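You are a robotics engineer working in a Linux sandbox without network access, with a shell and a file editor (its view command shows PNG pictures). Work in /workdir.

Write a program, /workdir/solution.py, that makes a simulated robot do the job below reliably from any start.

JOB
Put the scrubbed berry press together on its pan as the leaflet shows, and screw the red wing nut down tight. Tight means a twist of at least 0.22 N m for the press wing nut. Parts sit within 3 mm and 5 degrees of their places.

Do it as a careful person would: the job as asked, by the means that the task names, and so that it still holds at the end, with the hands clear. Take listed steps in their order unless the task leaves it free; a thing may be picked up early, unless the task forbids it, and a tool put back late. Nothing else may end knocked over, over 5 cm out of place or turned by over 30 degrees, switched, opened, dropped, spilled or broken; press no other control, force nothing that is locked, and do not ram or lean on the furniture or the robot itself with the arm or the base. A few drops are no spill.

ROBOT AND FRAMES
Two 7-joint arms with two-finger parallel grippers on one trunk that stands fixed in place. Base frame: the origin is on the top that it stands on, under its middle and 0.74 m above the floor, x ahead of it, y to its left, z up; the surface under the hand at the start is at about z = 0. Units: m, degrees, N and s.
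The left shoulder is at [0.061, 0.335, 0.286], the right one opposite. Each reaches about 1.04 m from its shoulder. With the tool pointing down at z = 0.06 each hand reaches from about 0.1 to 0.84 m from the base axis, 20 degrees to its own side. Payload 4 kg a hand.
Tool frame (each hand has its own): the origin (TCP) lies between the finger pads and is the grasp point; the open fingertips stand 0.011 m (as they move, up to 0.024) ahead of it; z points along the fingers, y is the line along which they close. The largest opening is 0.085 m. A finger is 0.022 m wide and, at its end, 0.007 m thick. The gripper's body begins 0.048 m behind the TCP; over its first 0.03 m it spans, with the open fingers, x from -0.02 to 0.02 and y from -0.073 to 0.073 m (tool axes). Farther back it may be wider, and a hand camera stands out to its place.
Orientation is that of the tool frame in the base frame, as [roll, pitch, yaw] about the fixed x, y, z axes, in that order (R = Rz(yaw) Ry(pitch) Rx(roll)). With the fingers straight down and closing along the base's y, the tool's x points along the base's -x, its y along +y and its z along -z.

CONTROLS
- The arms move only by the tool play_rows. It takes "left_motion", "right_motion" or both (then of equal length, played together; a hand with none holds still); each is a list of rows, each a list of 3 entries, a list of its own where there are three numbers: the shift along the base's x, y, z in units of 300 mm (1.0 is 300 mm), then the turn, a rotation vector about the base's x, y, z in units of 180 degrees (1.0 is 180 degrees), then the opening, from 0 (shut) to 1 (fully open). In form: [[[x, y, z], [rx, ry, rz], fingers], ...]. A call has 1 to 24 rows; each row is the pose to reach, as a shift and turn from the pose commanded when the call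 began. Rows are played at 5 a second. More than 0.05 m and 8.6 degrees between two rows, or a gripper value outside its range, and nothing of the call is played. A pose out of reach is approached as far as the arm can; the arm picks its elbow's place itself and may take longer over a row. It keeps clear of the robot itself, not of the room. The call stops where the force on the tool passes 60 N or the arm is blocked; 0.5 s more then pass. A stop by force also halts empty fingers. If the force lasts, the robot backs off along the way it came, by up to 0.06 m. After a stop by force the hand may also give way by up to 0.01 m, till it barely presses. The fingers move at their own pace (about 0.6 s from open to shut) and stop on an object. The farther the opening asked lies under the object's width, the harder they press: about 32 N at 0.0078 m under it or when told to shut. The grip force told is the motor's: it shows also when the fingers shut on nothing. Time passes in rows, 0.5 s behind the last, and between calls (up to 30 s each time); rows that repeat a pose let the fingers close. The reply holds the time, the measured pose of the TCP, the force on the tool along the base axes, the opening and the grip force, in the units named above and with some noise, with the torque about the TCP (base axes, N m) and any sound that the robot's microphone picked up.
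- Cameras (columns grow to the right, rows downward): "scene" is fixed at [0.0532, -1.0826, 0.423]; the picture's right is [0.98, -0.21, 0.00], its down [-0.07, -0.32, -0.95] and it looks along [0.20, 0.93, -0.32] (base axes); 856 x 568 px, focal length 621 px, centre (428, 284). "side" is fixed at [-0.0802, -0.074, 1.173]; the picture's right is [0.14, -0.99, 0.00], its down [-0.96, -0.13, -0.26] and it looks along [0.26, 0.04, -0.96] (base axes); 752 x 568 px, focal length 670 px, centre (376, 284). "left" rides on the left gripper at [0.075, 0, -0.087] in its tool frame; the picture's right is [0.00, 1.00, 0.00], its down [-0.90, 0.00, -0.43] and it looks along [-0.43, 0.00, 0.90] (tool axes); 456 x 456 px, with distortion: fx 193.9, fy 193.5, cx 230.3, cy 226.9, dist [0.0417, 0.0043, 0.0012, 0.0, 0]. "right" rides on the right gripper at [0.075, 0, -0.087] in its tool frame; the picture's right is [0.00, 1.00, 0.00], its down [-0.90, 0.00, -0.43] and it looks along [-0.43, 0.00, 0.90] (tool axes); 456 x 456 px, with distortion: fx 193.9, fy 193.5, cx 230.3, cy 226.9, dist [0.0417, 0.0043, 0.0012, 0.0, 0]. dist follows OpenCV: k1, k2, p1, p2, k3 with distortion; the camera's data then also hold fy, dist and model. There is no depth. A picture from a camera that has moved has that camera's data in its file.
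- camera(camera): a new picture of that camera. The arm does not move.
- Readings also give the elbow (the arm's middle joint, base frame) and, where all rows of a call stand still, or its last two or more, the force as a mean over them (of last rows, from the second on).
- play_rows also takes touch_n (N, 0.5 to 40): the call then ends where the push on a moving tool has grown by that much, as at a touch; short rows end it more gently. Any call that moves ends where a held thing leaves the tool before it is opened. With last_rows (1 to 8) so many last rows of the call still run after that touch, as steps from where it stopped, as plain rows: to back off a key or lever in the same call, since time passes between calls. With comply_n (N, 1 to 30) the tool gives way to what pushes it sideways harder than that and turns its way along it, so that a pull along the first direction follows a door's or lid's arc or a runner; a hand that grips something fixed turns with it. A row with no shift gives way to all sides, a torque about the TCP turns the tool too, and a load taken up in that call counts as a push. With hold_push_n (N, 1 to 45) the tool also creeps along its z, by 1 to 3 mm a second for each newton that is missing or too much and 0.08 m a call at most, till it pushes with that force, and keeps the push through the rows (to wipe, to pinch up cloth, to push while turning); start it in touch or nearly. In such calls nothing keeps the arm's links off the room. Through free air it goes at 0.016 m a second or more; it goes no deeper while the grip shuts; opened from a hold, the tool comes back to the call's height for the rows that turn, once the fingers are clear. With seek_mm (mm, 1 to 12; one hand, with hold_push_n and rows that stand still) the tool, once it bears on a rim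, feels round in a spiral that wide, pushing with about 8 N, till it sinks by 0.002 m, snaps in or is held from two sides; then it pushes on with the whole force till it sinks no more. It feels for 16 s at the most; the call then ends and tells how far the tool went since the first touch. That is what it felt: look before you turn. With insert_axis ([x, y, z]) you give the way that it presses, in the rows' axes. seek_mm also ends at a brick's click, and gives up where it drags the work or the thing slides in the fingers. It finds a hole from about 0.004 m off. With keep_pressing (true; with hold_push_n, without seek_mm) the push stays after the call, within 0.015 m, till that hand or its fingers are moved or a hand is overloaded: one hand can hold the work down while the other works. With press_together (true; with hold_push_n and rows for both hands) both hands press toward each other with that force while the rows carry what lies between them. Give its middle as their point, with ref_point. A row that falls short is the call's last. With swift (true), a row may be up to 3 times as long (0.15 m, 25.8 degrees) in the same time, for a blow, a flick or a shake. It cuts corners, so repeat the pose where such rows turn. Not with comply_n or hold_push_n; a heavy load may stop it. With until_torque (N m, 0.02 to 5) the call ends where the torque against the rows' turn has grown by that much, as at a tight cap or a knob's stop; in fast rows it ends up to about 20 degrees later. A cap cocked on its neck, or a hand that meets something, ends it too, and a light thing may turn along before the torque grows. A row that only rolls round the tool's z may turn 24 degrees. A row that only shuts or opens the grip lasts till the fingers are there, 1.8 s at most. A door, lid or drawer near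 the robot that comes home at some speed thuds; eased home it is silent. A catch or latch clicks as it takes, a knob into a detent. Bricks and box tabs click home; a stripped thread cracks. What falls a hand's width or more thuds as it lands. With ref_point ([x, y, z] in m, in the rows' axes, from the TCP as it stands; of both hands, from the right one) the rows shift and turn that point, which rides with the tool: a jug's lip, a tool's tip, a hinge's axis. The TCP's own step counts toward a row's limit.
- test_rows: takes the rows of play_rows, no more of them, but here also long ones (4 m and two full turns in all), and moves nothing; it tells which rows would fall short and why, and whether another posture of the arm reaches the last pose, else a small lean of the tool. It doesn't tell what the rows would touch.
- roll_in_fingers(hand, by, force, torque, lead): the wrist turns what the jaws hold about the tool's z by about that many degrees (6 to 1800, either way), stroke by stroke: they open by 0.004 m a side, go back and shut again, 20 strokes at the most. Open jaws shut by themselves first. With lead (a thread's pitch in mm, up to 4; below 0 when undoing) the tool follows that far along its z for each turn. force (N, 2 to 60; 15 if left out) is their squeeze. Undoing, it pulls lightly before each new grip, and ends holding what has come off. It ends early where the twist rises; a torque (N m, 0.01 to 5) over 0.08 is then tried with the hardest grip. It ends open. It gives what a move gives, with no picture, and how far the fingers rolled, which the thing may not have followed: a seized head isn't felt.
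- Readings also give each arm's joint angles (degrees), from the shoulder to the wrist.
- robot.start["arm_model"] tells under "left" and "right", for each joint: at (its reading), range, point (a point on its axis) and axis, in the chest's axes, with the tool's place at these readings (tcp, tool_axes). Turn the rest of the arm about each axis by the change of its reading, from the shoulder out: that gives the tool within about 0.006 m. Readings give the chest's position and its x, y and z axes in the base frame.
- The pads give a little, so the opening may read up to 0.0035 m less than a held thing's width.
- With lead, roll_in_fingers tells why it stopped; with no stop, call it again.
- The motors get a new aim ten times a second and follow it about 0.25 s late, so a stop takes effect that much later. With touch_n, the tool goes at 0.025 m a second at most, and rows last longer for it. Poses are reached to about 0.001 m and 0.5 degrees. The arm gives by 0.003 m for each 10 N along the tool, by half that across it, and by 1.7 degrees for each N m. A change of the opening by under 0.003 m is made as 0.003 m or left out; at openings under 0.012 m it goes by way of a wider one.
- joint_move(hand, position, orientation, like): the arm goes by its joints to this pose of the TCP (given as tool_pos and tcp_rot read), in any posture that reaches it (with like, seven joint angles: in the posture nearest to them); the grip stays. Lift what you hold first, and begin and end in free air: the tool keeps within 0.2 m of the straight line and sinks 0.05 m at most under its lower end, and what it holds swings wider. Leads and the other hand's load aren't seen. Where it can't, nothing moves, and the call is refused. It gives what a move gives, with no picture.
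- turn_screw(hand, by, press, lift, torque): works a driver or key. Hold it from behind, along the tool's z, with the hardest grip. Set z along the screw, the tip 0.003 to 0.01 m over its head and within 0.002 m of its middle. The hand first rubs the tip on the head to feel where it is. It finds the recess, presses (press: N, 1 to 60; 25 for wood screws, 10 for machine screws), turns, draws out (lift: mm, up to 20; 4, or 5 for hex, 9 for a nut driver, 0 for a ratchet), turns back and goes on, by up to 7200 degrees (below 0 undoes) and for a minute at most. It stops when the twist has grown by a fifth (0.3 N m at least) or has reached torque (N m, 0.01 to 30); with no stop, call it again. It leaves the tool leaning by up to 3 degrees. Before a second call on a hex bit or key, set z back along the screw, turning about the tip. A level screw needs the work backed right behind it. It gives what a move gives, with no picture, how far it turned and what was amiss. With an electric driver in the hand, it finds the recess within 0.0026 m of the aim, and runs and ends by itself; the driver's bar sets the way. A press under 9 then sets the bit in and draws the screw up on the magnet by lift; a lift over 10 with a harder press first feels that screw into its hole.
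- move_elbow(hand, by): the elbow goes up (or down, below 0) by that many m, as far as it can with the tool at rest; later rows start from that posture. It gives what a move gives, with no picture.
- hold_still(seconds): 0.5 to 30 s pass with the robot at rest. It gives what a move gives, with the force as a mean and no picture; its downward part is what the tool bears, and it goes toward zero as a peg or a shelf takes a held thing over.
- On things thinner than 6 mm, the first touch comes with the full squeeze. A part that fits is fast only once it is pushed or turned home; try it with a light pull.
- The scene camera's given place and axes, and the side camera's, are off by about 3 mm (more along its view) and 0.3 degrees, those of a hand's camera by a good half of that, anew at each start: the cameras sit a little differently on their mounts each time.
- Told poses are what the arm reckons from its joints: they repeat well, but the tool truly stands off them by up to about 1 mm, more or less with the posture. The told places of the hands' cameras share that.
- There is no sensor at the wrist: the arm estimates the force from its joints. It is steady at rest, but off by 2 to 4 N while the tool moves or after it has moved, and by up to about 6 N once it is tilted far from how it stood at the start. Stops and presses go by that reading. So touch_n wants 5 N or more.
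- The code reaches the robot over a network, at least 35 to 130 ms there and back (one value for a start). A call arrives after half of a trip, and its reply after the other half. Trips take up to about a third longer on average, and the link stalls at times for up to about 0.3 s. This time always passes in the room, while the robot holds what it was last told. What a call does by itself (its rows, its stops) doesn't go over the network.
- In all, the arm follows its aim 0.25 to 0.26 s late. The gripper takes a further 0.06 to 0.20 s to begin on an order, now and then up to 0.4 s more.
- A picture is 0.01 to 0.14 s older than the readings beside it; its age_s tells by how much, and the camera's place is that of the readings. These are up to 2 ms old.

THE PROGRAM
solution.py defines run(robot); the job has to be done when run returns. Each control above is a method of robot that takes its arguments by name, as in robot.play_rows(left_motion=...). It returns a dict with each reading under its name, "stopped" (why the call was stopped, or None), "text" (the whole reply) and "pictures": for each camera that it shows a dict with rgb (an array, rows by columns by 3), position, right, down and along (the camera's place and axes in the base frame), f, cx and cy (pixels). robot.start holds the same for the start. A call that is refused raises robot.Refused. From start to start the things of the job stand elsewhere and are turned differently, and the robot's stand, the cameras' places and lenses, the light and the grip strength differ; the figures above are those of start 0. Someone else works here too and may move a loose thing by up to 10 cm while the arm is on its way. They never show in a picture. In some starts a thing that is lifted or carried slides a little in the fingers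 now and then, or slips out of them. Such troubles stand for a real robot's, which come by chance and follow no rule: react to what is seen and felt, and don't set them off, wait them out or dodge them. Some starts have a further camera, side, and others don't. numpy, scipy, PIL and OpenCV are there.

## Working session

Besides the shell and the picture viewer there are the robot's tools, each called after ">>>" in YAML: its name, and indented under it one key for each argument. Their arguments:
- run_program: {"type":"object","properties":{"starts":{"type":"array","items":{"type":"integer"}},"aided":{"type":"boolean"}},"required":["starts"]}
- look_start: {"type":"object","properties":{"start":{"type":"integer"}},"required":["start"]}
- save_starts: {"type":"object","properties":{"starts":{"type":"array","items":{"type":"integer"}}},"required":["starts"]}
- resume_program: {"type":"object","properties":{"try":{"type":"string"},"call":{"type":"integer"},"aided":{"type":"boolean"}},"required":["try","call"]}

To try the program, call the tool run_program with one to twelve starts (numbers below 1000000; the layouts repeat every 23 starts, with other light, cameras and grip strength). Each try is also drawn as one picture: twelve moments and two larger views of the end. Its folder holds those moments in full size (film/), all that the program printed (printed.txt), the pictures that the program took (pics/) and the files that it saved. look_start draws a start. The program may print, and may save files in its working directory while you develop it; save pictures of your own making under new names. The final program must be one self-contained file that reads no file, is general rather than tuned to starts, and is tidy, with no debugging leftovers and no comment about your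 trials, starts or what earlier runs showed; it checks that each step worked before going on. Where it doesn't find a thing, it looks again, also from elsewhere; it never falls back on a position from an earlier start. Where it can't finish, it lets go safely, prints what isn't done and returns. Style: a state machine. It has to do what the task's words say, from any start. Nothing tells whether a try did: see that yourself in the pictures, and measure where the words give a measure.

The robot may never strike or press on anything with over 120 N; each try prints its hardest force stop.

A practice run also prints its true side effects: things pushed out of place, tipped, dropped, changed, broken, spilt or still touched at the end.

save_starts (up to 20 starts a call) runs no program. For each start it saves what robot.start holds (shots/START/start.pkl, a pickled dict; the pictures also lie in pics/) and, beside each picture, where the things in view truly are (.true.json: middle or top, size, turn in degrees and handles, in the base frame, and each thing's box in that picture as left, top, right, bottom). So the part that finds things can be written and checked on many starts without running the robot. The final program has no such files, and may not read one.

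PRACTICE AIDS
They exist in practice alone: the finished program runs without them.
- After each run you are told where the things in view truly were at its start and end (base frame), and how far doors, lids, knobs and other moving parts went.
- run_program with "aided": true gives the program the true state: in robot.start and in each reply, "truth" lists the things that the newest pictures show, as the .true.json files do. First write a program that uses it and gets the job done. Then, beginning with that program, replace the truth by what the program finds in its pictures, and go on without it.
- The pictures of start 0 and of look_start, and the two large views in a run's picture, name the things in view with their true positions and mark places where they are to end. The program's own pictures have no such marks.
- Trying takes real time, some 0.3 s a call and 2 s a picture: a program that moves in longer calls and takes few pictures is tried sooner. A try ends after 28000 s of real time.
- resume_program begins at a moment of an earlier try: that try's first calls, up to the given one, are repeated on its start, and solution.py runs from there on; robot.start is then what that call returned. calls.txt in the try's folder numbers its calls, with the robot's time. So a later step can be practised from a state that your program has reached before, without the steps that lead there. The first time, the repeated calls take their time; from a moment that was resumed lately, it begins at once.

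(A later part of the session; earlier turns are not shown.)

```bash
cd /workdir; cat src/f_find.py src/g_arm.py
```

```text
# ---------------------------------------------------------------- finding things

def grid(centre, half, spacing, z=0.0):
    """Points of a level square or oblong about centre."""
    steps = [np.arange(-count, count + 1) * spacing for count in np.round(np.broadcast_to(half, 2) / spacing)]
    return np.stack(np.meshgrid(centre[0] + steps[0], centre[1] + steps[1], [z], indexing="ij"), axis=-1)[:, :, 0]


def placement(body, offsets, line_maps, others=(), samples=100):
    """The body shifted by that of the offsets which best fits the line maps (one for each view), and its score."""
    total, count = np.zeros(len(offsets)), np.full(len(offsets), 0.3 * samples)
    for view, lines in line_maps.items():
        edges = body.visible_edges(view, others, masked=False)
        edges = edges[::len(edges) // samples + 1]
        points = apply(body.pose, edges[:, :3])
        x, y = view.outline(points, edges[:, 3:] @ body.pose[:3, :3].T)[1].T
        pixels = view.project(points + offsets[:, None])
        found, clear = lookup(lines, pixels), lookup(view.clear, pixels)
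        total += ((found[..., 0] * (x * x - y * y) + found[..., 1] * 2 * x * y) * clear).sum(axis=1)
        count += clear.sum(axis=1)
    scores = total / count
    return scores.max(), Body(body.shape, shift(*offsets[scores.argmax()]) @ body.pose)


def best_placement(shape, poses, half, spacing, views, others=(), axes=np.eye(3)):
    """The body that fits the pictures best, of those at the poses or up to half off them along the first two axes."""
    offsets = grid((0, 0), half, spacing).reshape(-1, 3) @ axes.T
    line_maps = {view: blurred(view.lines, max(1.0, 0.5 * spacing * view.focal[0] / length(view.eye - poses[0][:3, 3])))
                 for view in views}
    return max((placement(Body(shape, pose), offsets, line_maps, others) for pose in poses), key=first)[1]


def relocated(body, views, others, turning=3.0, within=0.003):
    """The body where the views show it, if that is within a short way of its pose. It may turn about the upright."""
    body = best_placement(body.shape, [body.pose], within, 0.001, views, others)
    return refined(body, views, (0.002, 0.002, 0, 0, 0, turning), others, reaches=(3, 2))


def leaned(stave, slot, views, others):
    """The pose of the stave in its slot. It is taken to lean as before, unless the views clearly show otherwise."""
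    poses = sorted((slot @ STAVE.turns[:, None] @ LEANS).reshape(-1, 4, 4), key=lambda pose: np.abs(pose - stave.pose).sum())
    before = support(Body(stave.shape, poses[0]), views, others)[0]
    if before > 0.5:
        return poses[0]
    score, pose = max(((support(Body(stave.shape, pose), views, others)[0], pose) for pose in poses[1:3]), key=first)
    return pose if score > max(before + 0.15, 0.4) else poses[0]


def nearest_views(point, views, count=6):
    return sorted((view for view in views if view.sees(point)), key=lambda view: length(view.eye - point))[:count]


def learn_cast(view):
    """Takes the colour of the bare table, which fills most of the view, as neutral."""
    points = grid((0.28, view.eye[1]), (0.26, 0.4), 0.01).reshape(-1, 3)
    view.lens.cast = view.lens.cast + np.median(view.hues(points[view.sees(points)]), axis=0)


def find_pan(views):
    """The pan with its outlet on any of the ring's flats, or None."""
    points = grid((0.35, 0.0), (0.4, 0.7), 0.005, 0.06)
    votes = sum(view.sees(points) * np.where(view.hues(points)[..., 0] < -0.12, 1.0, -1.0) for view in views)
    disc = length(grid((0, 0), 0.14, 0.005))
    kernel = np.select([disc < 0.11, (disc > 0.125) & (disc < 0.14)], [1.0, -1.0])
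    match = cv2.filter2D(np.sign(votes), -1, kernel, borderType=cv2.BORDER_CONSTANT)
    x, y, _ = points[np.unravel_index(match.argmax(), match.shape)]
    pan = best_placement(PAN, [shift(x, y) @ turn("z", angle) for angle in range(160, 205, 5)], 0.033, 0.003, views)
    pan = refined(pan, views, (0.005, 0.005, 0, 0, 0, 4))
    score, count = support(pan, views)
    return pan if score > 0.3 and count > 150 else None


def sighted_pan(pan, view, others=()):
    """The pan where this one view shows it, which shares the errors of the hand that took the view."""
    pan = best_placement(PAN, [pan.pose], 0.007, 0.001, [view], others)
    return refined(pan, [view], (0.002, 0.002, 0.002, 0, 0, 0.5), others, reaches=(2.5, 2, 2))


def calibrate(lens, pan, views):
    """Learns where the camera truly sits from views of the pan from several sides; gives the pan."""
    slopes = np.vstack([np.hstack([np.eye(3, 2), -view.tool[:3, :3]]) for view in views])
    offsets = np.concatenate([sighted_pan(pan, view).middle - pan.middle for view in views])
    found = np.linalg.solve(slopes.T @ slopes + np.diag([0, 0, 0.02, 0.02, 0.02]), slopes.T @ offsets)
    pan, lens.mount = Body(PAN, shift(*found[:2]) @ pan.pose), shift(*found[2:]) @ lens.mount
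    for reaches in ((3, 2, 2), (1.5, 1.5)):
        def moved(values, start=pan.pose):
            return nudged(start, [values[0], values[1], 0, 0, 0, values[2]])

        def place(values, view):
            return view.camera @ inverse(nudged(np.eye(4), values[3:])) @ inverse(view.camera) @ moved(values)

        found = fit_edges([(view, pan.visible_edges(view)) for view in views], place,
                          (0.002, 0.002, 3, 0.002, 0.002, 0.002, 0.05, 0.05, 0.1), reaches)
        pan, lens.mount = Body(PAN, moved(found)), lens.mount @ nudged(np.eye(4), found[3:])
    return pan


def turn_to_outlet(pan, views):
    """The turn that makes the pan's x axis point to the hole in its floor, or None. Stains have less contrast."""
    patch = grid((OUTLET, 0), 0.008, 0.002, FLOOR).reshape(-1, 3)
    turns = [turn("z", angle) for angle in POCKET_ANGLES]
    greys = np.array([[lookup(view.image, view.project(apply(pan.pose @ turned, patch))).mean(axis=1) for view in views]
                      for turned in turns])
    contrasts = np.median(greys.std(axis=2) / (greys.mean(axis=2) + 1), axis=1)
    return turns[contrasts.argmax()] if contrasts.max() > 1.5 * np.sort(contrasts)[-2] else None


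def find_leaflet(views, pan):
    """The leaflet on its stand behind the pan, or None."""
    centre = pan.pose[:3, 3] + [0.22, 0, 0]
    views = nearest_views(centre, views, 8)
    poses = [shift(*centre) @ turn("z", angle) for angle in range(-15, 16, 3)]
    leaflet = best_placement(LEAFLET, poses, (0.12, 0.36), 0.01, views)
    leaflet = refined(leaflet, views, (0.01, 0.01, 0, 0, 0, 3), reaches=(6, 4, 3))
    return leaflet if support(leaflet, views)[0] > 0.5 else None


def tinted(kind, view, points):
    return length(view.hues(points) - kind.hue) < 0.06 + 0.2 * length(np.array(kind.hue))


def likeness(kind, views, cells, others, glinting):
    """In what share of the views each cell looks like the kind. Metal is as grey as the bench, but not blank."""
    votes, count = np.zeros(cells.shape[:2]), np.full(cells.shape[:2], 0.3)
    for view in views:
        pixels = view.project(cells)
        weight = lookup(view.free_of(others), pixels) * np.clip(unit(view.eye - cells)[..., 2] * 2 - 0.8, 0, 1)
        alike = tinted(kind, view, cells)
        if kind.hue == METAL:
            alike = alike * lookup(view.glints if glinting else view.busy, pixels)
        votes += weight * alike
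        count += weight
    return votes / count


def patches(kind, views, centre, half, others, lying=False):
    """Places on the bench about centre that look like the kind, each after its merit; the best first.

    A standing strainer is best known by the glint on its top.
    """
    spacing, glinting = 0.004, kind is STRAINER and not lying
    cells = grid(centre, half, spacing, 0.034 if glinting else min(kind.shape.middle[2], 0.02))
    radius = kind.shape.radius if lying else length(kind.shape.points[:, :2]).max()
    inside = length(grid((0, 0), 1.5 * radius + 0.008, spacing)) < radius
    kernel = inside / inside.sum() - 0.5 * ~inside / (~inside).sum()
    match = cv2.filter2D(likeness(kind, views, cells, others, glinting), -1, kernel, borderType=cv2.BORDER_CONSTANT)
    while match.max() > 0.03:
        cell = cells[np.unravel_index(match.argmax(), match.shape)]
        yield match.max(), cell
        match[length(cells - cell) < 1.3 * radius + 0.01] = 0


def tinted_share(kind, body, views, others):
    points = body.middle + 0.7 * (body.points - body.middle)
    shown = np.array([lookup(view.free_of(others), view.project(points)) for view in views])
    return (shown * [tinted(kind, view, points) for view in views]).sum() / (shown.sum() + 1)


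def overlap(body, others):
    """How deep the body lies in any of the others."""
    return -min(other.distance(body.points, 0.01).min() for other in others)


def turned_to_lugs(hoop, views, others):
    """The pose of the hoop that has its lugs on the right two of its eight flats."""
    lugs = Shape(*hoop.shape.solids, edges=[edge for lug in LUGS for edge in lug.rims if edge[:, 2].max() > 0.022])
    return max((hoop.pose @ turn("z", angle) for angle in range(0, HOOP.period, 45)),
               key=lambda pose: support(Body(lugs, pose), views, others)[0])


def candidates(kind, views, centre, half, others, count):
    """Up to count bodies of the kind that stand on the bench about centre; the likeliest first."""
    found = []
    for merit, cell in itertools.islice(patches(kind, views, centre, half, others), count + 3):
        near = nearest_views(cell, views)
        poses = [shift(*cell[:2]) @ turn("z", angle) for angle in range(0, kind.period or 1, 9)]
        body = best_placement(kind.shape, poses, 0.012 + length(kind.shape.points[:, :2]).max() / 5, 0.003, near, others)
        body = refined(body, near, (0.004, 0.004, 0, 0, 0, 5 * bool(kind.period)), others)
        if kind is HOOP:
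            body.pose = turned_to_lugs(body, near, others)
        if overlap(body, others) < 0.007 and tinted_share(kind, body, near, others) > 0.3:
            score, points = support(body, near, others)
            found.append((score * points / (points + 60) + 0.6 * merit, body))
    return [body for score, body in sorted(found, key=first, reverse=True) if score > kind.sure + 0.15][:count]


def sieve_wall(views, centre, others):
    """The middle of the holed wall that a lying strainer near centre turns upward, and the heading of its axis.

    The holes fill a band that is longer about the axis than along it. Without enough holes, both are None.
    """
    cells = grid(centre, 0.04, 0.001, 0.024)
    holes = np.mean([lookup(view.holes * view.free_of(others), view.project(cells)) for view in views], axis=0)
    density = blurred(holes, 5)
    if density.max() < 0.06:
        return None, None
    middle = cells[np.unravel_index(density.argmax(), density.shape)]
    band = length(cells - middle) < 0.015
    return middle, heading(np.linalg.eigh(np.cov(cells[band][:, :2].T, aweights=holes[band]))[1][:, 0])


def lying_strainer(views, centre, others):
    """The strainer if near views show it on its side about centre, else None. Its edges alone would mislead."""
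    middle, axis = sieve_wall(views, centre, others)
    if middle is None:
        return None
    rest = shift(*-apply(ON_ITS_SIDE, SIEVE_MIDDLE)[:2]) @ ON_ITS_SIDE
    poses = [shift(*middle[:2]) @ turn("z", axis + flip + angle) @ rest for flip in (0, 180) for angle in range(-21, 22, 3)]
    return best_placement(STRAINER.shape, poses, 0.001, 0.001, views, others)


def unexplained_lines(view, others):
    """The view's line map without the edges of the known bodies."""
    mask = np.ones(view.clear.shape, np.float32)
    for body in others:
        for pixel in view.project(apply(body.pose, body.visible_edges(view, others)[:, :3])).round().astype(int):
            cv2.circle(mask, pixel.tolist(), 2, 0, -1)
    return blurred(view.lines * mask[..., None], 1.5)


def laid_down(kind, body):
    """The body laid exactly on the bench if it lies about so, else None."""
    for lying in kind.lying:
        laid = Body(body.shape, shift(*body.middle[:2]) @ turn("z", heading(body.pose[:2, 2])) @ lying)
        if np.abs(laid.distance(body.points)).max() < 0.0035:
            return laid
    return None


def toppled(kind, views, foot, others):
    """Bodies of the kind that lie or lean near where its foot came down, each with its foot toward that point."""
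    shape, spacing = kind.shape, 0.005
    cells = np.stack([grid(foot, 0.15, spacing, z) for z in np.arange(spacing, 0.17, spacing)], axis=2)
    tints = np.array([tinted(kind, view, cells) for view in views])
    alike = (tints & [view.sees(cells) for view in views]).sum(axis=0)
    unlike = (~tints & [lookup(view.free_of(others), view.project(cells)) > 0.99 for view in views]).sum(axis=0)
    room = (alike >= 2) & (unlike <= (alike > 2)) & (np.min([body.distance(cells, 0.01) for body in others], 0) > 0)
    middles, padded = np.argwhere(room[..., :24]), np.pad(room, 10)
    line_maps = {view: unexplained_lines(view, others) for view in views}
    core, found = np.array([(x, 0, z) for x in (-0.01, 0.01) for z in (-0.038, 0, 0.038)]), []
    for tilt, roll in itertools.product((2, *range(10, 91, 10)), np.arange(0, 180, 22.5)):
        for yaw in np.arange(0, 360 if tilt < 90 else 180, 10 / np.sin(np.radians(tilt))):
            attitude = turn("z", yaw) @ turn("y", tilt) @ turn("z", roll)
            steps = np.round(apply(attitude, core) / spacing).astype(int) + 10
            places = cells[tuple(middles[padded[tuple((middles[:, None] + steps).T)].all(axis=0)].T)]
            if len(places):
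                centre = places.mean(axis=0)
                body = Body(shape, shift(*centre) @ attitude @ shift(*-shape.middle))
                found.append(placement(body, places - centre, line_maps, samples=30))
    for _, body in sorted(found, key=first, reverse=True)[:12]:
        body = refined(body, views, (0.004,) * 3 + (10,) * 3, others, reaches=(4, 3, 3, 2))
        if length(apply(body.pose, 2 * shape.middle) - foot * [1, 1, 0]) < length(body.pose[:3, 3] - foot * [1, 1, 0]):
            body.pose = body.pose @ shift(*2 * shape.middle) @ turn("x", 180)
        body = laid_down(kind, body) or body
        if body.points[:, 2].min() > -0.005 and overlap(body, others) < 0.009:
            yield body


def likeliest(kind, bodies, views, others, favoured=()):
    """That of the bodies which the views bear out best, or None if they bear out none. The favoured need less."""
    scores = [(score * count / (count + 20) + 0.1 * (body in favoured), body)
              for body in (*bodies, *favoured) for score, count in [support(body, views, others)]]
    score, body = max(scores, key=first, default=(0, None))
    return body if score > (0.52 if kind is STAVE else kind.sure) else None


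def swung(body, view, pivot):
    """The held body as the view shows it: it may have swung about the pivot, where the pads hold it."""
    axes = view.tool[:3, :3]
    poses = [nudged(shift(*pivot), np.append(np.zeros(3), angle * axes[:, 1])) @ shift(*-pivot) @ body.pose
             for angle in range(-20, 21, 2)]
    found = best_placement(body.shape, poses, 0.003, 0.0015, [view], axes=axes[:, [0, 2, 1]])
    bodies = [refined(start, [view], (0.001, 0, 0.001, 0, 1.5, 0), reaches=(3, 2), axes=axes) for start in (body, found)]
    return bodies[int(support(bodies[1], [view])[0] > support(bodies[0], [view])[0] + 0.08)]


def slid(body, view):
    """The held body as the view shows it: it may have slid down between the pads."""
    edges = body.visible_edges(view)
    points = apply(body.pose, edges[:, :3])
    pixels, normals = view.outline(points, edges[:, 3:] @ body.pose[:3, :3].T)
    telling = np.minimum(((view.project(points - 0.001 * UP) - pixels) * normals).sum(axis=1) ** 2, 0.25)
    drops = np.arange(-0.001, 0.025, 0.0005)
    pixels = view.project(points - drops[:, None, None] * UP)
    weights = telling * lookup(view.clear, pixels)
    scores = (view.agreement(pixels, normals) * weights).sum(axis=1) / (weights.sum(axis=1) + 0.3)
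    best = (scores - 0.12 * np.minimum(np.abs(drops) / 0.003, 1)).argmax()
    return Body(body.shape, shift(z=-drops[best]) @ body.pose)


# ---------------------------------------------------------------- driving the arms

TOUCH = 7.0


class Setback(Exception):
    """A step that did not work as planned."""


class Readings:
    """The robot, and the newest of each of its readings."""

    def __init__(self, robot):
        self.robot, self.values = robot, dict(robot.start)

    def call(self, control, **arguments):
        try:
            reply = getattr(self.robot, control)(**arguments)
        except self.robot.Refused as refusal:
            raise Setback(f"{control} was refused: {refusal}") from None
        self.values.update(reply)
        return reply


class Arm:
    ROWS_PER_CALL = 24

    def __init__(self, readings, hand):
        self.readings, self.hand = readings, hand
        self.side = 1 if hand == "left" else -1
        self.kinematics = Kinematics(readings.robot.start, hand)
        self.aim, self.grip = self.pose, min(self.opening, FULL_OPENING)
        picture = readings.robot.start["pictures"].get(hand) or self._picture()
        self.lens = Lens(inverse(self.pose) @ camera_pose(picture))
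        self.first_view = View(picture, self.lens, self.pose, self.grip)
        foot = self.kinematics.points[0, :2]
        self.base = Body(Shape(Tube(0, 0.047, 0, 0.2, foot), Tube(0, 0.058, 0.2, 0.33, foot)), np.eye(4))

    def _reading(self, name):
        return np.array(self.readings.values[f"{self.hand}_{name}"], float)

    @property
    def pose(self):
        pose = shift(*self._reading("tool_pos"))
        pose[:3, :3] = Rotation.from_euler("xyz", self._reading("tcp_rot"), degrees=True).as_matrix()
        return pose

    @property
    def height(self):
        return self._reading("tool_pos")[2]

    @property
    def posture(self):
        return np.radians(self._reading("joint angles"))

    @property
    def wrist_turn(self):
        """How far the last joint is turned counterclockwise, as seen from above."""
        return np.degrees(self.posture[6]) * np.sign(self.kinematics.chain(self.posture[None])[2][0, 6, 2])

    @property
    def opening(self):
        return float(self._reading("gripper_width"))

    @property
    def force(self):
        return self._reading("wrist_force")

    @property
    def torque(self):
        return self._reading("ft_torque")

    def body(self):
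        """The whole arm, as it stands now, as an obstacle."""
        (tool,), (points,), _ = self.kinematics.chain(self.posture[None])
        palm = apply(tool, (0, 0, -0.11))
        return Body(Shape(Rod(points[1], points[3], 0.065), Rod(points[3], points[5], 0.06), Rod(points[5], palm, 0.06),
                          Ball(palm, 0.11), Ball(apply(tool, (0, 0, -0.03)), 0.08)), np.eye(4))

    def _picture(self):
        return self.readings.call("camera", camera=self.hand)["pictures"][self.hand]

    def look(self):
        return View(self._picture(), self.lens, self.pose, min(self.opening, FULL_OPENING))

    def _rows(self, poses):
        changes = difference(np.array(poses), self.aim) / [0.3, 0.3, 0.3, 180, 180, 180]
        return [[change[:3].tolist(), change[3:].tolist(), self.grip / FULL_OPENING] for change in changes]

    def _calls(self, goals, stride, sweep, pause):
        """The poses on the way through the goals, in lots that one call can play."""
        poses, start = [], self.aim
        for goal in goals:
            change = difference(goal, start)
            count = int(np.ceil(max(length(change[:3]) / stride, length(change[3:]) / sweep, 1e-6)))
            poses += [nudged(start, change * step / count) for step in range(1, count + 1)]
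            start = goal
        poses += poses[-1:] * pause
        size = min(self.ROWS_PER_CALL, int(170 / sweep))
        return [poses[begin:begin + size] for begin in range(0, len(poses), size)]

    def move(self, *goals, stride=0.04, sweep=7.0, pause=0, **options):
        """Moves along straight lines through the goals; tells why it stopped early, else None."""
        for poses in self._calls(goals, stride, sweep, pause):
            reply = self.readings.call("play_rows", **{f"{self.hand}_motion": self._rows(poses)}, **options)
            short = next((f"{name}: {text}" for name, text in reply.items() if "out of reach" in name), None)
            if reply["stopped"] or short:
                self.aim = self.pose
                return reply["stopped"] or short
            self.aim = poses[-1]
        return None

    def go(self, *goals, **options):
        """A move through free air, which has to arrive."""
        why = self.move(*goals, **options)
        if why:
            raise Setback(why)
        if length(difference(self.aim, self.pose)[:3]) > 0.002:
            self.aim = self.pose

    def feel(self, *goals, stride=0.005):
        """A slow move that ends at a touch; tells whether there was one."""
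        why = self.move(*goals, stride=stride, touch_n=TOUCH)
        if why and "as much as was asked" not in why:
            raise Setback(why)
        return bool(why)

    def settle(self, goal, point):
        """Comes down onto the goal, as judged at a point of the tool frame.

        Friction makes the joints stop short in a way that repeats, so each correction also comes from above.
        """
        for _ in range(3):
            self.aim, above = self.pose, shift(z=0.006) @ goal
            self.go(above, above, goal, stride=0.012, pause=1)
            if length(apply(goal, point) - apply(self.pose, point)) < 0.0005:
                break

    def rise_to(self, height, stride=0.015):
        if self.height < height:
            self.aim = self.pose
            self.go(shift(z=height - self.height) @ self.aim, stride=stride)

    def sink_to(self, height, stride=0.005):
        """Feels its way straight down. A touch is tried once more, as the force estimate may have been wrong."""
        for _ in range(4):
            before = self.height
            if before < height + 0.001 or not self.feel(shift(z=height - before) @ self.aim, stride=stride):
                return
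            if before - self.height < 0.002:
                return
            stride = min(stride, 0.002)

    def twist(self, axis, degrees, sweep, **options):
        """Rolls the tool about the z axis of the pose axis; tells whether the torque stopped it."""
        self.aim = self.pose
        goals = [axis @ turn("z", angle) @ inverse(axis) @ self.aim for angle in np.linspace(0, degrees, 4)[1:]]
        why = self.move(*goals, sweep=sweep, **options)
        self.aim = self.pose
        if why and "the torque grew" not in why:
            raise Setback(why)
        return bool(why)

    def set_opening(self, opening, pause=2):
        self.grip = float(np.clip(opening, 0, FULL_OPENING))
        self.move(self.aim, pause=pause)

    def swing(self, posture):
        """Goes to the posture on a straight line of the joints, in pieces short enough to be taken directly."""
        start = self.posture
        pieces = int(np.ceil((np.abs(posture - start) / np.radians([50, 40, 50, 50, 80, 60, 150])).max() + 1e-9))
        for like in np.linspace(start, posture, pieces + 1)[1:]:
            goal = self.kinematics.pose(like)
            try:
                why = self.readings.call(
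                    "joint_move", hand=self.hand, position=goal[:3, 3].tolist(), like=np.degrees(like).tolist(),
                    orientation=Rotation.from_matrix(goal[:3, :3]).as_euler("xyz", degrees=True).tolist())["stopped"]
            except Setback:
                why = self.move(*self.kinematics.chain(np.linspace(self.posture, like, 7)[1:])[0])
            arrived = not why and length(difference(goal, self.pose)[:3]) < 0.003
            self.aim = goal if arrived else self.pose
            if why or np.abs(self.posture - like).max() > np.radians(25):
                raise Setback(why or "the arm took another posture")
```

```bash
cd /workdir; cat src/h_world.py; sed -n 1,290p src/j_job.py
```

```text
# ---------------------------------------------------------------- planning

HOVER = 0.31
STEEPEST_TILT = 77
RISES = np.array([0, 0.005, 0.008, 0.012, 0.025, 0.04, 0.06, 0.085, 0.115, 0.15, 0.2, 1.0])
# The courses of ways: at each corner the rise, and how far the tool has drawn back toward the wrist.
STRAIGHT = np.array([(0.0, 0.0)])
SLANTED = np.array([(0.006, 0.0), (0.04, 0.04), (0.25, 0.09)])
FLAT = np.array([(0.002, 0.0), (0.012, 0.06), (0.25, 0.1)])


def tightness(room):
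    """From 0 with ample room to 1 with none left; infinite where room lacks."""
    return np.where(room > 0, np.exp(-np.abs(room)), np.inf)


def travel_cost(posture, postures):
    return 0.06 * np.abs(postures - posture) @ [1, 1, 1, 1, 1, 1, 0.5]


@dataclass(eq=False)
class Way:
    """A path between a tool pose and the free air above it, where the arm has the posture top.

    A skew way begins along the faces of the pads, however they lean.
    """
    end: np.ndarray
    course: np.ndarray = field(default_factory=lambda: STRAIGHT)
    skew: bool = False
    cost: float = 0.0
    top: np.ndarray = None

    def at(self, rise):
        rise, closing = min(rise, HOVER - self.end[2, 3]), self.end[:3, 1]
        back = unit(np.cross(closing, UP))
        back *= -np.sign(back @ (self.end[:3, 2] + 0.1 * self.end[:3, 0]))
        aside = -self.skew * closing[2] * closing * [1, 1, 0] / max(1 - closing[2] ** 2, 0.1)
        return shift(*(rise * UP + np.interp(rise, *self.course.T) * back + min(rise, 0.04) * aside)) @ self.end

    def between(self, start, stop):
        """The poses to go through from one rise to another."""
        corners = [rise for rise in {*self.course[:2, 0], 0.04} if min(start, stop) < rise < max(start, stop)]
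        return [self.at(rise) for rise in sorted(corners, reverse=stop < start) + [stop]]


class World:
    """What stands on the bench, as far as it is known. The bench and its pan stand in a corner of the room.

    The last piece of furniture is the leaflet: until that is found, all the room that it could take up.
    """

    CORNER = np.array([0.46, 0.615])
    BERTH = 0.012

    def __init__(self, arms, pan):
        self.pan = pan
        unknown = Body(Shape(Block((0.25, 0.9, 0.27), shift(0.34, 0.1, 0.135))), shift(*pan.pose[:3, 3]))
        self.furniture = [Body(TRUNK, np.eye(4)), *[arm.base for arm in arms], unknown]
        self.resting = {arm: arm.body() for arm in arms}
        self.things = []

    def occluders(self, *but):
        return [body for body in (self.pan, *self.furniture, *self.things) if body not in but]

    def gaps(self, spheres, arm, ignore=()):
        """How much room each set of spheres has. What is no part of the job gets a wider berth."""
        centres, radii = spheres[..., :3], spheres[..., 3]
        nearest = (self.pan.pose[:2, 3] + self.CORNER - centres[..., :2]).min(axis=-1) - self.BERTH
        wide = self.furniture + [body for other, body in self.resting.items() if other is not arm]
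        for body in (*wide, self.pan, *self.things):
            if body not in ignore:
                distance = body.distance(centres, radii + 0.06) - (self.BERTH if body in wide else 0.0005)
                nearest = np.minimum(nearest, distance)
        over_bench = (centres[..., 2] - 1.3 * radii).min(axis=-1) + 0.002
        return np.minimum((nearest - radii).min(axis=-1), np.where(over_bench > 0, np.inf, over_bench))

    def hand_room(self, arm, tools, carried, ignore=()):
        """The room about what rides with the tool, 1 being a fair amount."""
        spheres = np.broadcast_to(carried, tools.shape[:-2] + carried.shape).copy()
        spheres[..., :3] = carried[:, :3] @ np.swapaxes(tools[..., :3, :3], -1, -2) + tools[..., None, :3, 3]
        return self.gaps(spheres, arm, ignore) / 0.008

    def link_room(self, arm, postures):
        """The room about the arm's links, 1 being a fair amount."""
        hand, links = arm.kinematics.spheres(postures, hand_spheres(FULL_OPENING)[::3])
        own = length(hand[:, :, None, :3] - links[:, None, :4, :3]) - hand[:, :, None, 3] - links[:, None, :4, 3]
        return np.minimum(self.gaps(links, arm, [arm.base]), own.min(axis=(1, 2))) / 0.025

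    def posture_risk(self, arm, postures):
        straight_wrist = np.exp(-np.abs(postures[:, 5]) / 0.25)
        return (tightness(self.link_room(arm, postures)) + tightness((arm.kinematics.leeway(postures) - 3) / 10)
                + straight_wrist)

    def best_posture(self, arm, goals, carried):
        """The safest near posture that holds one of the goals, or None."""
        postures, which = arm.kinematics.solutions(goals)
        if not len(postures):
            return None
        costs = (tightness(self.hand_room(arm, goals, carried))[which] + self.posture_risk(arm, postures)
                 + travel_cost(arm.posture, postures))
        return postures[costs.argmin()] if np.isfinite(costs.min()) else None

    def best_way(self, arm, ways, loads, start):
        """The best of the ways for an arm that comes from the posture start, or None.

        Each load is a set of spheres that ride with the tool from some height up, and the bodies that it may touch.
        """
        ways = [way for way in ways if angle_between(way.end[:3, 2], -UP) < STEEPEST_TILT]
        if not ways:
            return None
        paths = np.array([[way.at(rise) for rise in RISES] for way in ways])
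        rooms = [np.where(paths[..., 2, 3] < lowest, np.inf, self.hand_room(arm, paths, spheres, ignore))
                 for spheres, lowest, ignore in loads]
        costs = tightness(np.min(rooms, axis=(0, 2))) + [0.3 * way.course.any() for way in ways]
        free = np.flatnonzero(np.isfinite(costs))
        if not len(free):
            return None
        postures, which = arm.kinematics.solutions(paths[free, 0])
        if not len(postures):
            return None
        which, risks = free[which], self.posture_risk(arm, postures)
        for goals in paths[which][:, [5, 7, 9, 10, 11]].swapaxes(0, 1):
            before, postures = postures, arm.kinematics.follow(postures, goals, 3)
            smooth = arm.kinematics.reaches(postures, goals) & (np.abs(postures - before).max(axis=1) < 0.7)
            risks = np.maximum(risks, np.where(smooth, self.posture_risk(arm, postures), np.inf))
        costs = costs[which] + risks + travel_cost(start, postures)
        best = costs.argmin()
        return replace(ways[which[best]], cost=costs[best], top=postures[best]) if np.isfinite(costs[best]) else None

    def route(self, arm, goal, carried):
        """Postures to swing through, the goal last. Near its ends the route may be as tight as they are."""
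        kinematics, ends = arm.kinematics, np.array([arm.posture, goal])

        def rooms(postures):
            tools = kinematics.chain(postures)[0]
            return np.minimum(self.hand_room(arm, tools, carried), self.link_room(arm, postures)), tools[:, 2, 3]

        end_rooms, end_heights = rooms(ends)
        usual = np.clip(end_rooms.min() - 0.1, 0.2, 0.9)

        def toward(a, b):
            """The posture b if the line from a to it is clear, else a point short of the first obstacle."""
            postures = np.linspace(a, b, int(np.abs(b - a).max() / 0.07) + 3)
            room, heights = rooms(postures)
            near_ends = (end_rooms - 0.3 + np.abs(postures[:, None] - ends).max(axis=2)).min(axis=1)
            blocked = (room < np.minimum(usual, near_ends)) | (heights < end_heights.min() - 0.03)
            return postures[int(0.7 * blocked.argmax())] if blocked.any() else b

        def shortened(path):
            farthest = next((i for i in range(len(path) - 1, 1, -1) if toward(path[0], path[i]) is path[i]), 1)
            return [path[farthest]] + (shortened(path[farthest:]) if farthest < len(path) - 1 else [])

        if toward(ends[0], goal) is goal:
            return [goal]
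        random = np.random.default_rng(0)
        trees = [[[ends[0]]], [[goal]]]
        for attempt in range(1000):
            near, far = trees[attempt % 2], trees[1 - attempt % 2]
            spread = np.radians([30, 20, 30, 20, 30, 25, 40]) * min(0.4 + attempt / 150, 2.5)
            via = np.clip(ends[0] + random.random(7) * (goal - ends[0]) + spread * random.normal(size=7),
                          kinematics.low + 0.1, kinematics.high - 0.1)
            branch = min(near, key=lambda path: length(path[-1] - via))
            via = toward(branch[-1], via)
            if length(via - branch[-1]) > 0.1:
                near.append(branch + [via])
                other = min(far, key=lambda path: length(path[-1] - via))
                if toward(via, other[-1]) is other[-1]:
                    path = branch + [via] + other[::-1]
                    return shortened(path[::-1] if attempt % 2 else path)
        raise Setback("no way leads there")


# ---------------------------------------------------------------- the job

OPEN_HAND = hand_spheres(FULL_OPENING)
PARKED = np.radians([0, -30, 0, 55, 0, 55])
APPROACH_PLAY = 0.02
RELEASE_PLAY = 0.008
SEATED_WITHIN = 0.0035
PROBES = 0.001 * np.array([(0, 0, 0), (2, 0, 0), (-2, 0, 0), (0, 1.5, 0), (0, -1.5, 0), (4, 0, 0), (-4, 0, 0)])
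SNUG_TORQUE = 0.2
TIGHT_TORQUE = 0.45
MOST_STROKES = 45
SETBACKS_PER_SEAT = 14
LOOK_HEIGHT = 0.135


@dataclass(eq=False)
class Part(Body):
    kind: Kind = None
    seat: Seat = None

    @property
    def leaning(self):
        return not self.upright and not laid_down(self.kind, self)

    def spheres(self, frame):
        """The part as spheres in a frame that has this pose in the part's own."""
        points = self.shape.points[::len(self.shape.points) // 90 + 1]
        return np.pad(apply(inverse(frame), points), ((0, 0), (0, 1)), constant_values=0.001)


@dataclass(eq=False)
class Task:
    """One trip of a part to a seat. While the part is carried, hold is the tool's pose in the part's frame.

    foot is where the part's origin is thought to be, and searched lists where it was looked for in vain.
    For the nut, strokes counts the turns of the wrist, and torque is what the last of them ran up against.
    """
    part: Part
    seat: Seat
    arm: Arm
    grip: Grip
    way: Way
    foot: np.ndarray
    hold: np.ndarray = None
    searched: list = field(default_factory=list)
    setbacks: int = 0
    strokes: int = 0
    torque: float = 0.0

    @property
    def rise(self):
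        """How far the hand is above the end of its way."""
        return self.arm.height - self.way.end[2, 3]

    @property
    def gripped(self):
        return abs(self.arm.opening - self.grip.width) < min(0.004, self.grip.width / 2)


class Job:
    """The state machine. Each state is a method that returns the next state, or raises a Setback."""

    def __init__(self, robot):
        self.readings = Readings(robot)
        self.arms = [Arm(self.readings, hand) for hand in ("left", "right")]
        self.views = [arm.first_view for arm in self.arms]
        self.world = self.rack = self.task = self.active = None
        self.parts, self.pans, self.mishaps = [], {}, Counter()
        self.setbacks = 0

    def run(self):
        for view in self.views:
            learn_cast(view)
        state = self.locate_pan
        while state != self.finish and self.setbacks < SETBACKS_PER_SEAT:
            try:
                state = state()
            except Setback as setback:
                print(f"Setback in {state.__name__}: {setback}")
                self.setbacks += 1
                if self.task:
                    state = self.recover
        self.finish()

    @property
    def open_seats(self):
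        return [seat for seat in SEATS if not any(part.seat is seat for part in self.parts)]

    # ------------------------------------------------------------ getting about

    def travel(self, arm, posture, carried=OPEN_HAND):
        if self.active not in (None, arm):
            self.park(self.active)
        self.active = arm
        for via in self.world.route(arm, posture, carried):
            arm.swing(via)

    def park(self, arm):
        self.travel(arm, np.append(PARKED, np.clip(arm.posture[6], -2, 2)))
        self.world.resting[arm], self.active = arm.body(), None

    def retreat(self):
        """Takes the hand up into free air: along its way if it is on that, else straight up."""
        arm, way, rise = self.active or self.task.arm, self.task.way, self.task.rise
        offset = arm.pose[:3, 3] - way.at(rise)[:3, 3]
        if length(offset) < 0.02:
            arm.aim = arm.pose
            arm.go(*[shift(*(offset + pose[:3, 3] - arm.pose[:3, 3])) @ arm.pose for pose in way.between(rise, 1)],
                   stride=0.015)
        arm.rise_to(HOVER - 0.001)

    def look_from(self, arms, eye, azimuths=range(0, 360, 30), tilts=(10, 25)):
        """A view from the point eye by the first of the arms that gets there, in a list; else an empty list."""
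        for arm in arms:
            goals = np.array([aimed(azimuth, tilt) for azimuth in azimuths for tilt in tilts])
            goals[:, :3, 3] = eye - goals[:, :3, :3] @ arm.lens.mount[:3, 3]
            posture = self.world.best_posture(arm, goals, OPEN_HAND)
            if posture is not None:
                self.travel(arm, posture)
                if arm.opening < FULL_OPENING - 0.01:
                    arm.set_opening(FULL_OPENING)
                return [arm.look()]
        return []

    def look_about(self, arms, point, radius, height):
        """Views from up to four sides of the point, from other ones after each setback."""
        eyes = [apply(turn("z", 35 * self.setbacks + azimuth), (radius, 0, height)) for azimuth in range(0, 360, 90)]
        return [view for eye in eyes for view in self.look_from(arms, point * [1, 1, 0] + eye, tilts=[10])]

    def look_over_side(self, arm):
        """Views of the arm's half of the bench, from other places after each setback."""
        centre = self.world.pan.pose[:3, 3] + apply(turn("z", 140 * self.setbacks), (0.04 * bool(self.setbacks), 0, 0))
        return [view for x, y in ((-0.15, 0.2), (0.1, 0.2), (0.13, 0.42), (-0.07, 0.45))
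                for view in self.look_from([arm], centre + [x, arm.side * y, 0.42])]

    # ------------------------------------------------------------ planning

    def way_to_seat(self, arm, seat, grip, hold, start):
        turns = STRAINER.turns if seat.any_turn else seat.kind.turns
        ways = [Way(end) for end in self.world.pan.pose @ seat.pose @ turns @ hold]
        return self.world.best_way(arm, ways, [(hand_spheres(grip.width + RELEASE_PLAY), 0, ())], start)

    def way_to_part(self, arm, part, grip, courses):
        """The best way for the open hand to the part, and back with it.

        The part may touch what it touches now, and a stave may slide along what it stands at or leans on.
        """
        ends = part.pose @ part.kind.turns @ grip.pose
        if part.pose[2, 2] > 0.9 and part.pose[2, 3] > 0.003:
            courses = STRAIGHT, SLANTED + [0.104, 0]
        free = self.world.gaps(part.spheres(inverse(part.pose))[:, None], arm, [part]) > 0.003
        height = ends[:, 2, 3].max()
        loads = [(hand_spheres(grip.width + APPROACH_PLAY), 0, ()), (OPEN_HAND, max(height + 0.059, LOOK_HEIGHT), ())]
        if not part.upright:
            loads.append((hand_spheres(grip.width), 0, [part]))
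        ways = [Way(end, course, skew=True) for end in ends for course in courses]
        if free.any():
            slack = 0.007 if part.leaning or part in self.racked() else 0.001 * min(self.setbacks, 5)
            loads.append((part.spheres(grip.pose)[free] - [0, 0, 0, slack], height + 0.007, [part]))
        return self.world.best_way(arm, ways, loads, arm.posture)

    def picks(self, parts, grips, courses):
        """The ways to grip one of the parts, each as (cost, part, arm, grip, way)."""
        found = []
        for part, (rank, grip), arm in itertools.product(parts, enumerate(grips), self.arms):
            way = self.way_to_part(arm, part, grip, courses)
            if way:
                habit = 0.2 * min(rank, 6) + 0.3 * (arm is not self.active) + 0.4 * self.mishaps[part, arm, grip]
                found.append((way.cost + habit, part, arm, grip, way))
        return found

    def free_spots(self, part):
        """Points of the bare bench, the roomiest and nearest first."""
        centre, spots = self.world.pan.pose[:3, 3], []
        points = grid((0.38, centre[1]), (0.2, 0.44), 0.04).reshape(-1, 3)
        room = np.min([body.distance(points + 0.03 * UP) for body in self.world.occluders(part)], 0) - part.shape.radius
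        merits = np.minimum(room, 0.1) - 0.05 * length(points - part.middle) - 0.05 * length(points - centre)
        for best in np.argsort(-merits):
            if room[best] > 0.02 and all(length(points[best] - spot) > 0.1 for spot in spots):
                spots.append(points[best])
        return spots[:4]

    def standing_room(self, part):
        """Seats to stand the part on for a while: for a stave the free slots of the rack."""
        to_pan = inverse(self.world.pan.pose)
        if part.kind is not STAVE:
            return [Seat(part.kind, to_pan @ shift(*spot), 0.0, True, 0.005) for spot in self.free_spots(part)]
        others = self.world.occluders(part, self.rack)
        return [Seat(STAVE, to_pan @ slot, slot[2, 3] + SLOT_DEPTH) for slot in self.rack.pose @ SLOTS
                if min(body.distance(apply(slot, STAVE.shape.points)).min() for body in others) > 0.003]

    def lying_room(self, part):
        """Seats to lay a toppled part on, from which it can be picked up with a grip that would stand it up."""
        kind, to_pan = part.kind, inverse(self.world.pan.pose)
        seats = [Seat(kind, to_pan @ shift(*spot) @ turn("z", angle) @ lying, lying[2, 3], short=0.01)
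                 for spot in self.free_spots(part) for angle in range(0, 360, 60) for lying in kind.lying]
        return [seat for seat in seats if not part.upright and any(
            self.way_to_seat(arm, seat, grip, grip.pose, arm.posture)
            for grip in kind.spare_grips + kind.grips for arm in self.arms)]

    def best_task(self, picks, seats):
        """The best of the picks that also leads to one of the seats that there are for its part, or None."""
        best_cost, best, seats = np.inf, None, cache(seats)
        for cost, part, arm, grip, way in sorted(picks, key=first):
            for seat in seats(part) if cost + 0.4 < best_cost else ():
                onward = self.way_to_seat(arm, seat, grip, grip.pose, way.top)
                if onward and cost + onward.cost < best_cost:
                    best_cost, best = cost + onward.cost, Task(part, seat, arm, grip, way, part.pose[:3, 3])
        return best

    def task_for(self, parts, seat):
        """A trip of one of the parts to the seat, or else to where it can be gripped anew; or None."""
        kind = seat.kind
        task = self.best_task(self.picks(parts, kind.grips, (STRAIGHT, SLANTED)), lambda part: [seat])
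        if task:
            return task
        picks = self.picks(parts, kind.spare_grips + kind.lying_grips + kind.grips, (STRAIGHT, SLANTED, FLAT))
        return self.best_task(picks, self.standing_room) or self.best_task(picks, self.lying_room)

    def clearing_task(self, wanted, seat):
        """A trip that takes away a neighbour which keeps the hands from the wanted part, or None."""
        world, things = self.world, self.world.things
        neighbours = sorted((part for part in self.parts if not part.seat and part.kind not in (seat.kind, STAVE)),
                            key=lambda part: length(part.middle - wanted.middle))
        for count, neighbour in enumerate(neighbours[:4], 1):
            world.things = [thing for thing in things if thing not in neighbours[:count]]
            freed = self.task_for([wanted], seat)
            world.things = things
            if freed:
                picks = self.picks([neighbour], neighbour.kind.grips + neighbour.kind.spare_grips, (STRAIGHT, SLANTED))
                return self.best_task(picks, lambda part: [
                    spot for spot in self.standing_room(part)
                    if length((world.pan.pose @ spot.pose)[:3, 3] - wanted.middle) > 0.22])
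        return None

    # ------------------------------------------------------------ looking

    def racked(self):
        """For each slot of the rack the stave that stands in it, or None."""
        staves = [part for part in self.parts if part.kind is STAVE and part.pose[2, 2] > 0.98 and part in self.world.things]
        return [next((stave for stave in staves if length(stave.pose[:3, 3] - slot[:3, 3]) < 0.005), None)
                for slot in self.rack.pose @ SLOTS]

    def sight_rack(self, views):
        """Corrects the rack's place by the views, and with it the staves in it."""
        racked = self.racked()
        rack = Body(rack_shape([stave and inverse(self.rack.pose) @ stave.pose for stave in racked]), self.rack.pose)
        self.rack.pose = relocated(rack, views, self.world.occluders(self.rack, *racked), turning=1).pose
        for stave, slot in zip(racked, self.rack.pose @ SLOTS):
            if stave:
                stave.pose = leaned(stave, slot, views, self.world.occluders(stave))

    def sight(self, part, views):
        """Corrects the part's place by the views; tells whether the last of them shows it there.

        A stave has little outline against the others, so it is placed by the rack that it stands in.
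        """
        others = self.world.occluders(part)
        if part.kind is STRAINER and not part.upright:
            wall, _ = sieve_wall(views[:1], part.middle, others)
            return wall is not None and length((wall - apply(part.pose, SIEVE_MIDDLE))[:2]) < 0.008
        if part in self.racked():
            self.sight_rack(views)
            found = part
        elif part.leaning:
            found = refined(part, views, (0.001,) * 3 + (1,) * 3, others)
        else:
            found = relocated(part, views, others, turning=3 * bool(part.kind.period or not part.upright))
        seen = support(found, views[-1:], others)[0] > part.kind.sure
        if seen:
            part.pose = found.pose
        return seen

    def pan_in(self, views, *held):
        """The pan as these views show it, which share their errors with all else that is measured in them."""
        return refined(self.pans[self.active], views, (0.0005, 0.0005, 0.0003, 0, 0, 0.1), (*self.world.things, *held), (2.5, 2))

    def measure(self):
        """Takes the held part's place in the hand from a picture; gives the pan as the same picture shows it.

        A part that was picked up toppled may also sit turned between the pads.
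        """
        task = self.task
        view = task.arm.look()
        held = slid(Body(task.part.shape, view.tool @ inverse(task.hold)), view)
        if not task.part.upright:
            held = swung(held, view, apply(view.tool, (0, 0, fingertip(task.grip.width) - 0.005)))
        task.hold = inverse(held.pose) @ view.tool
```

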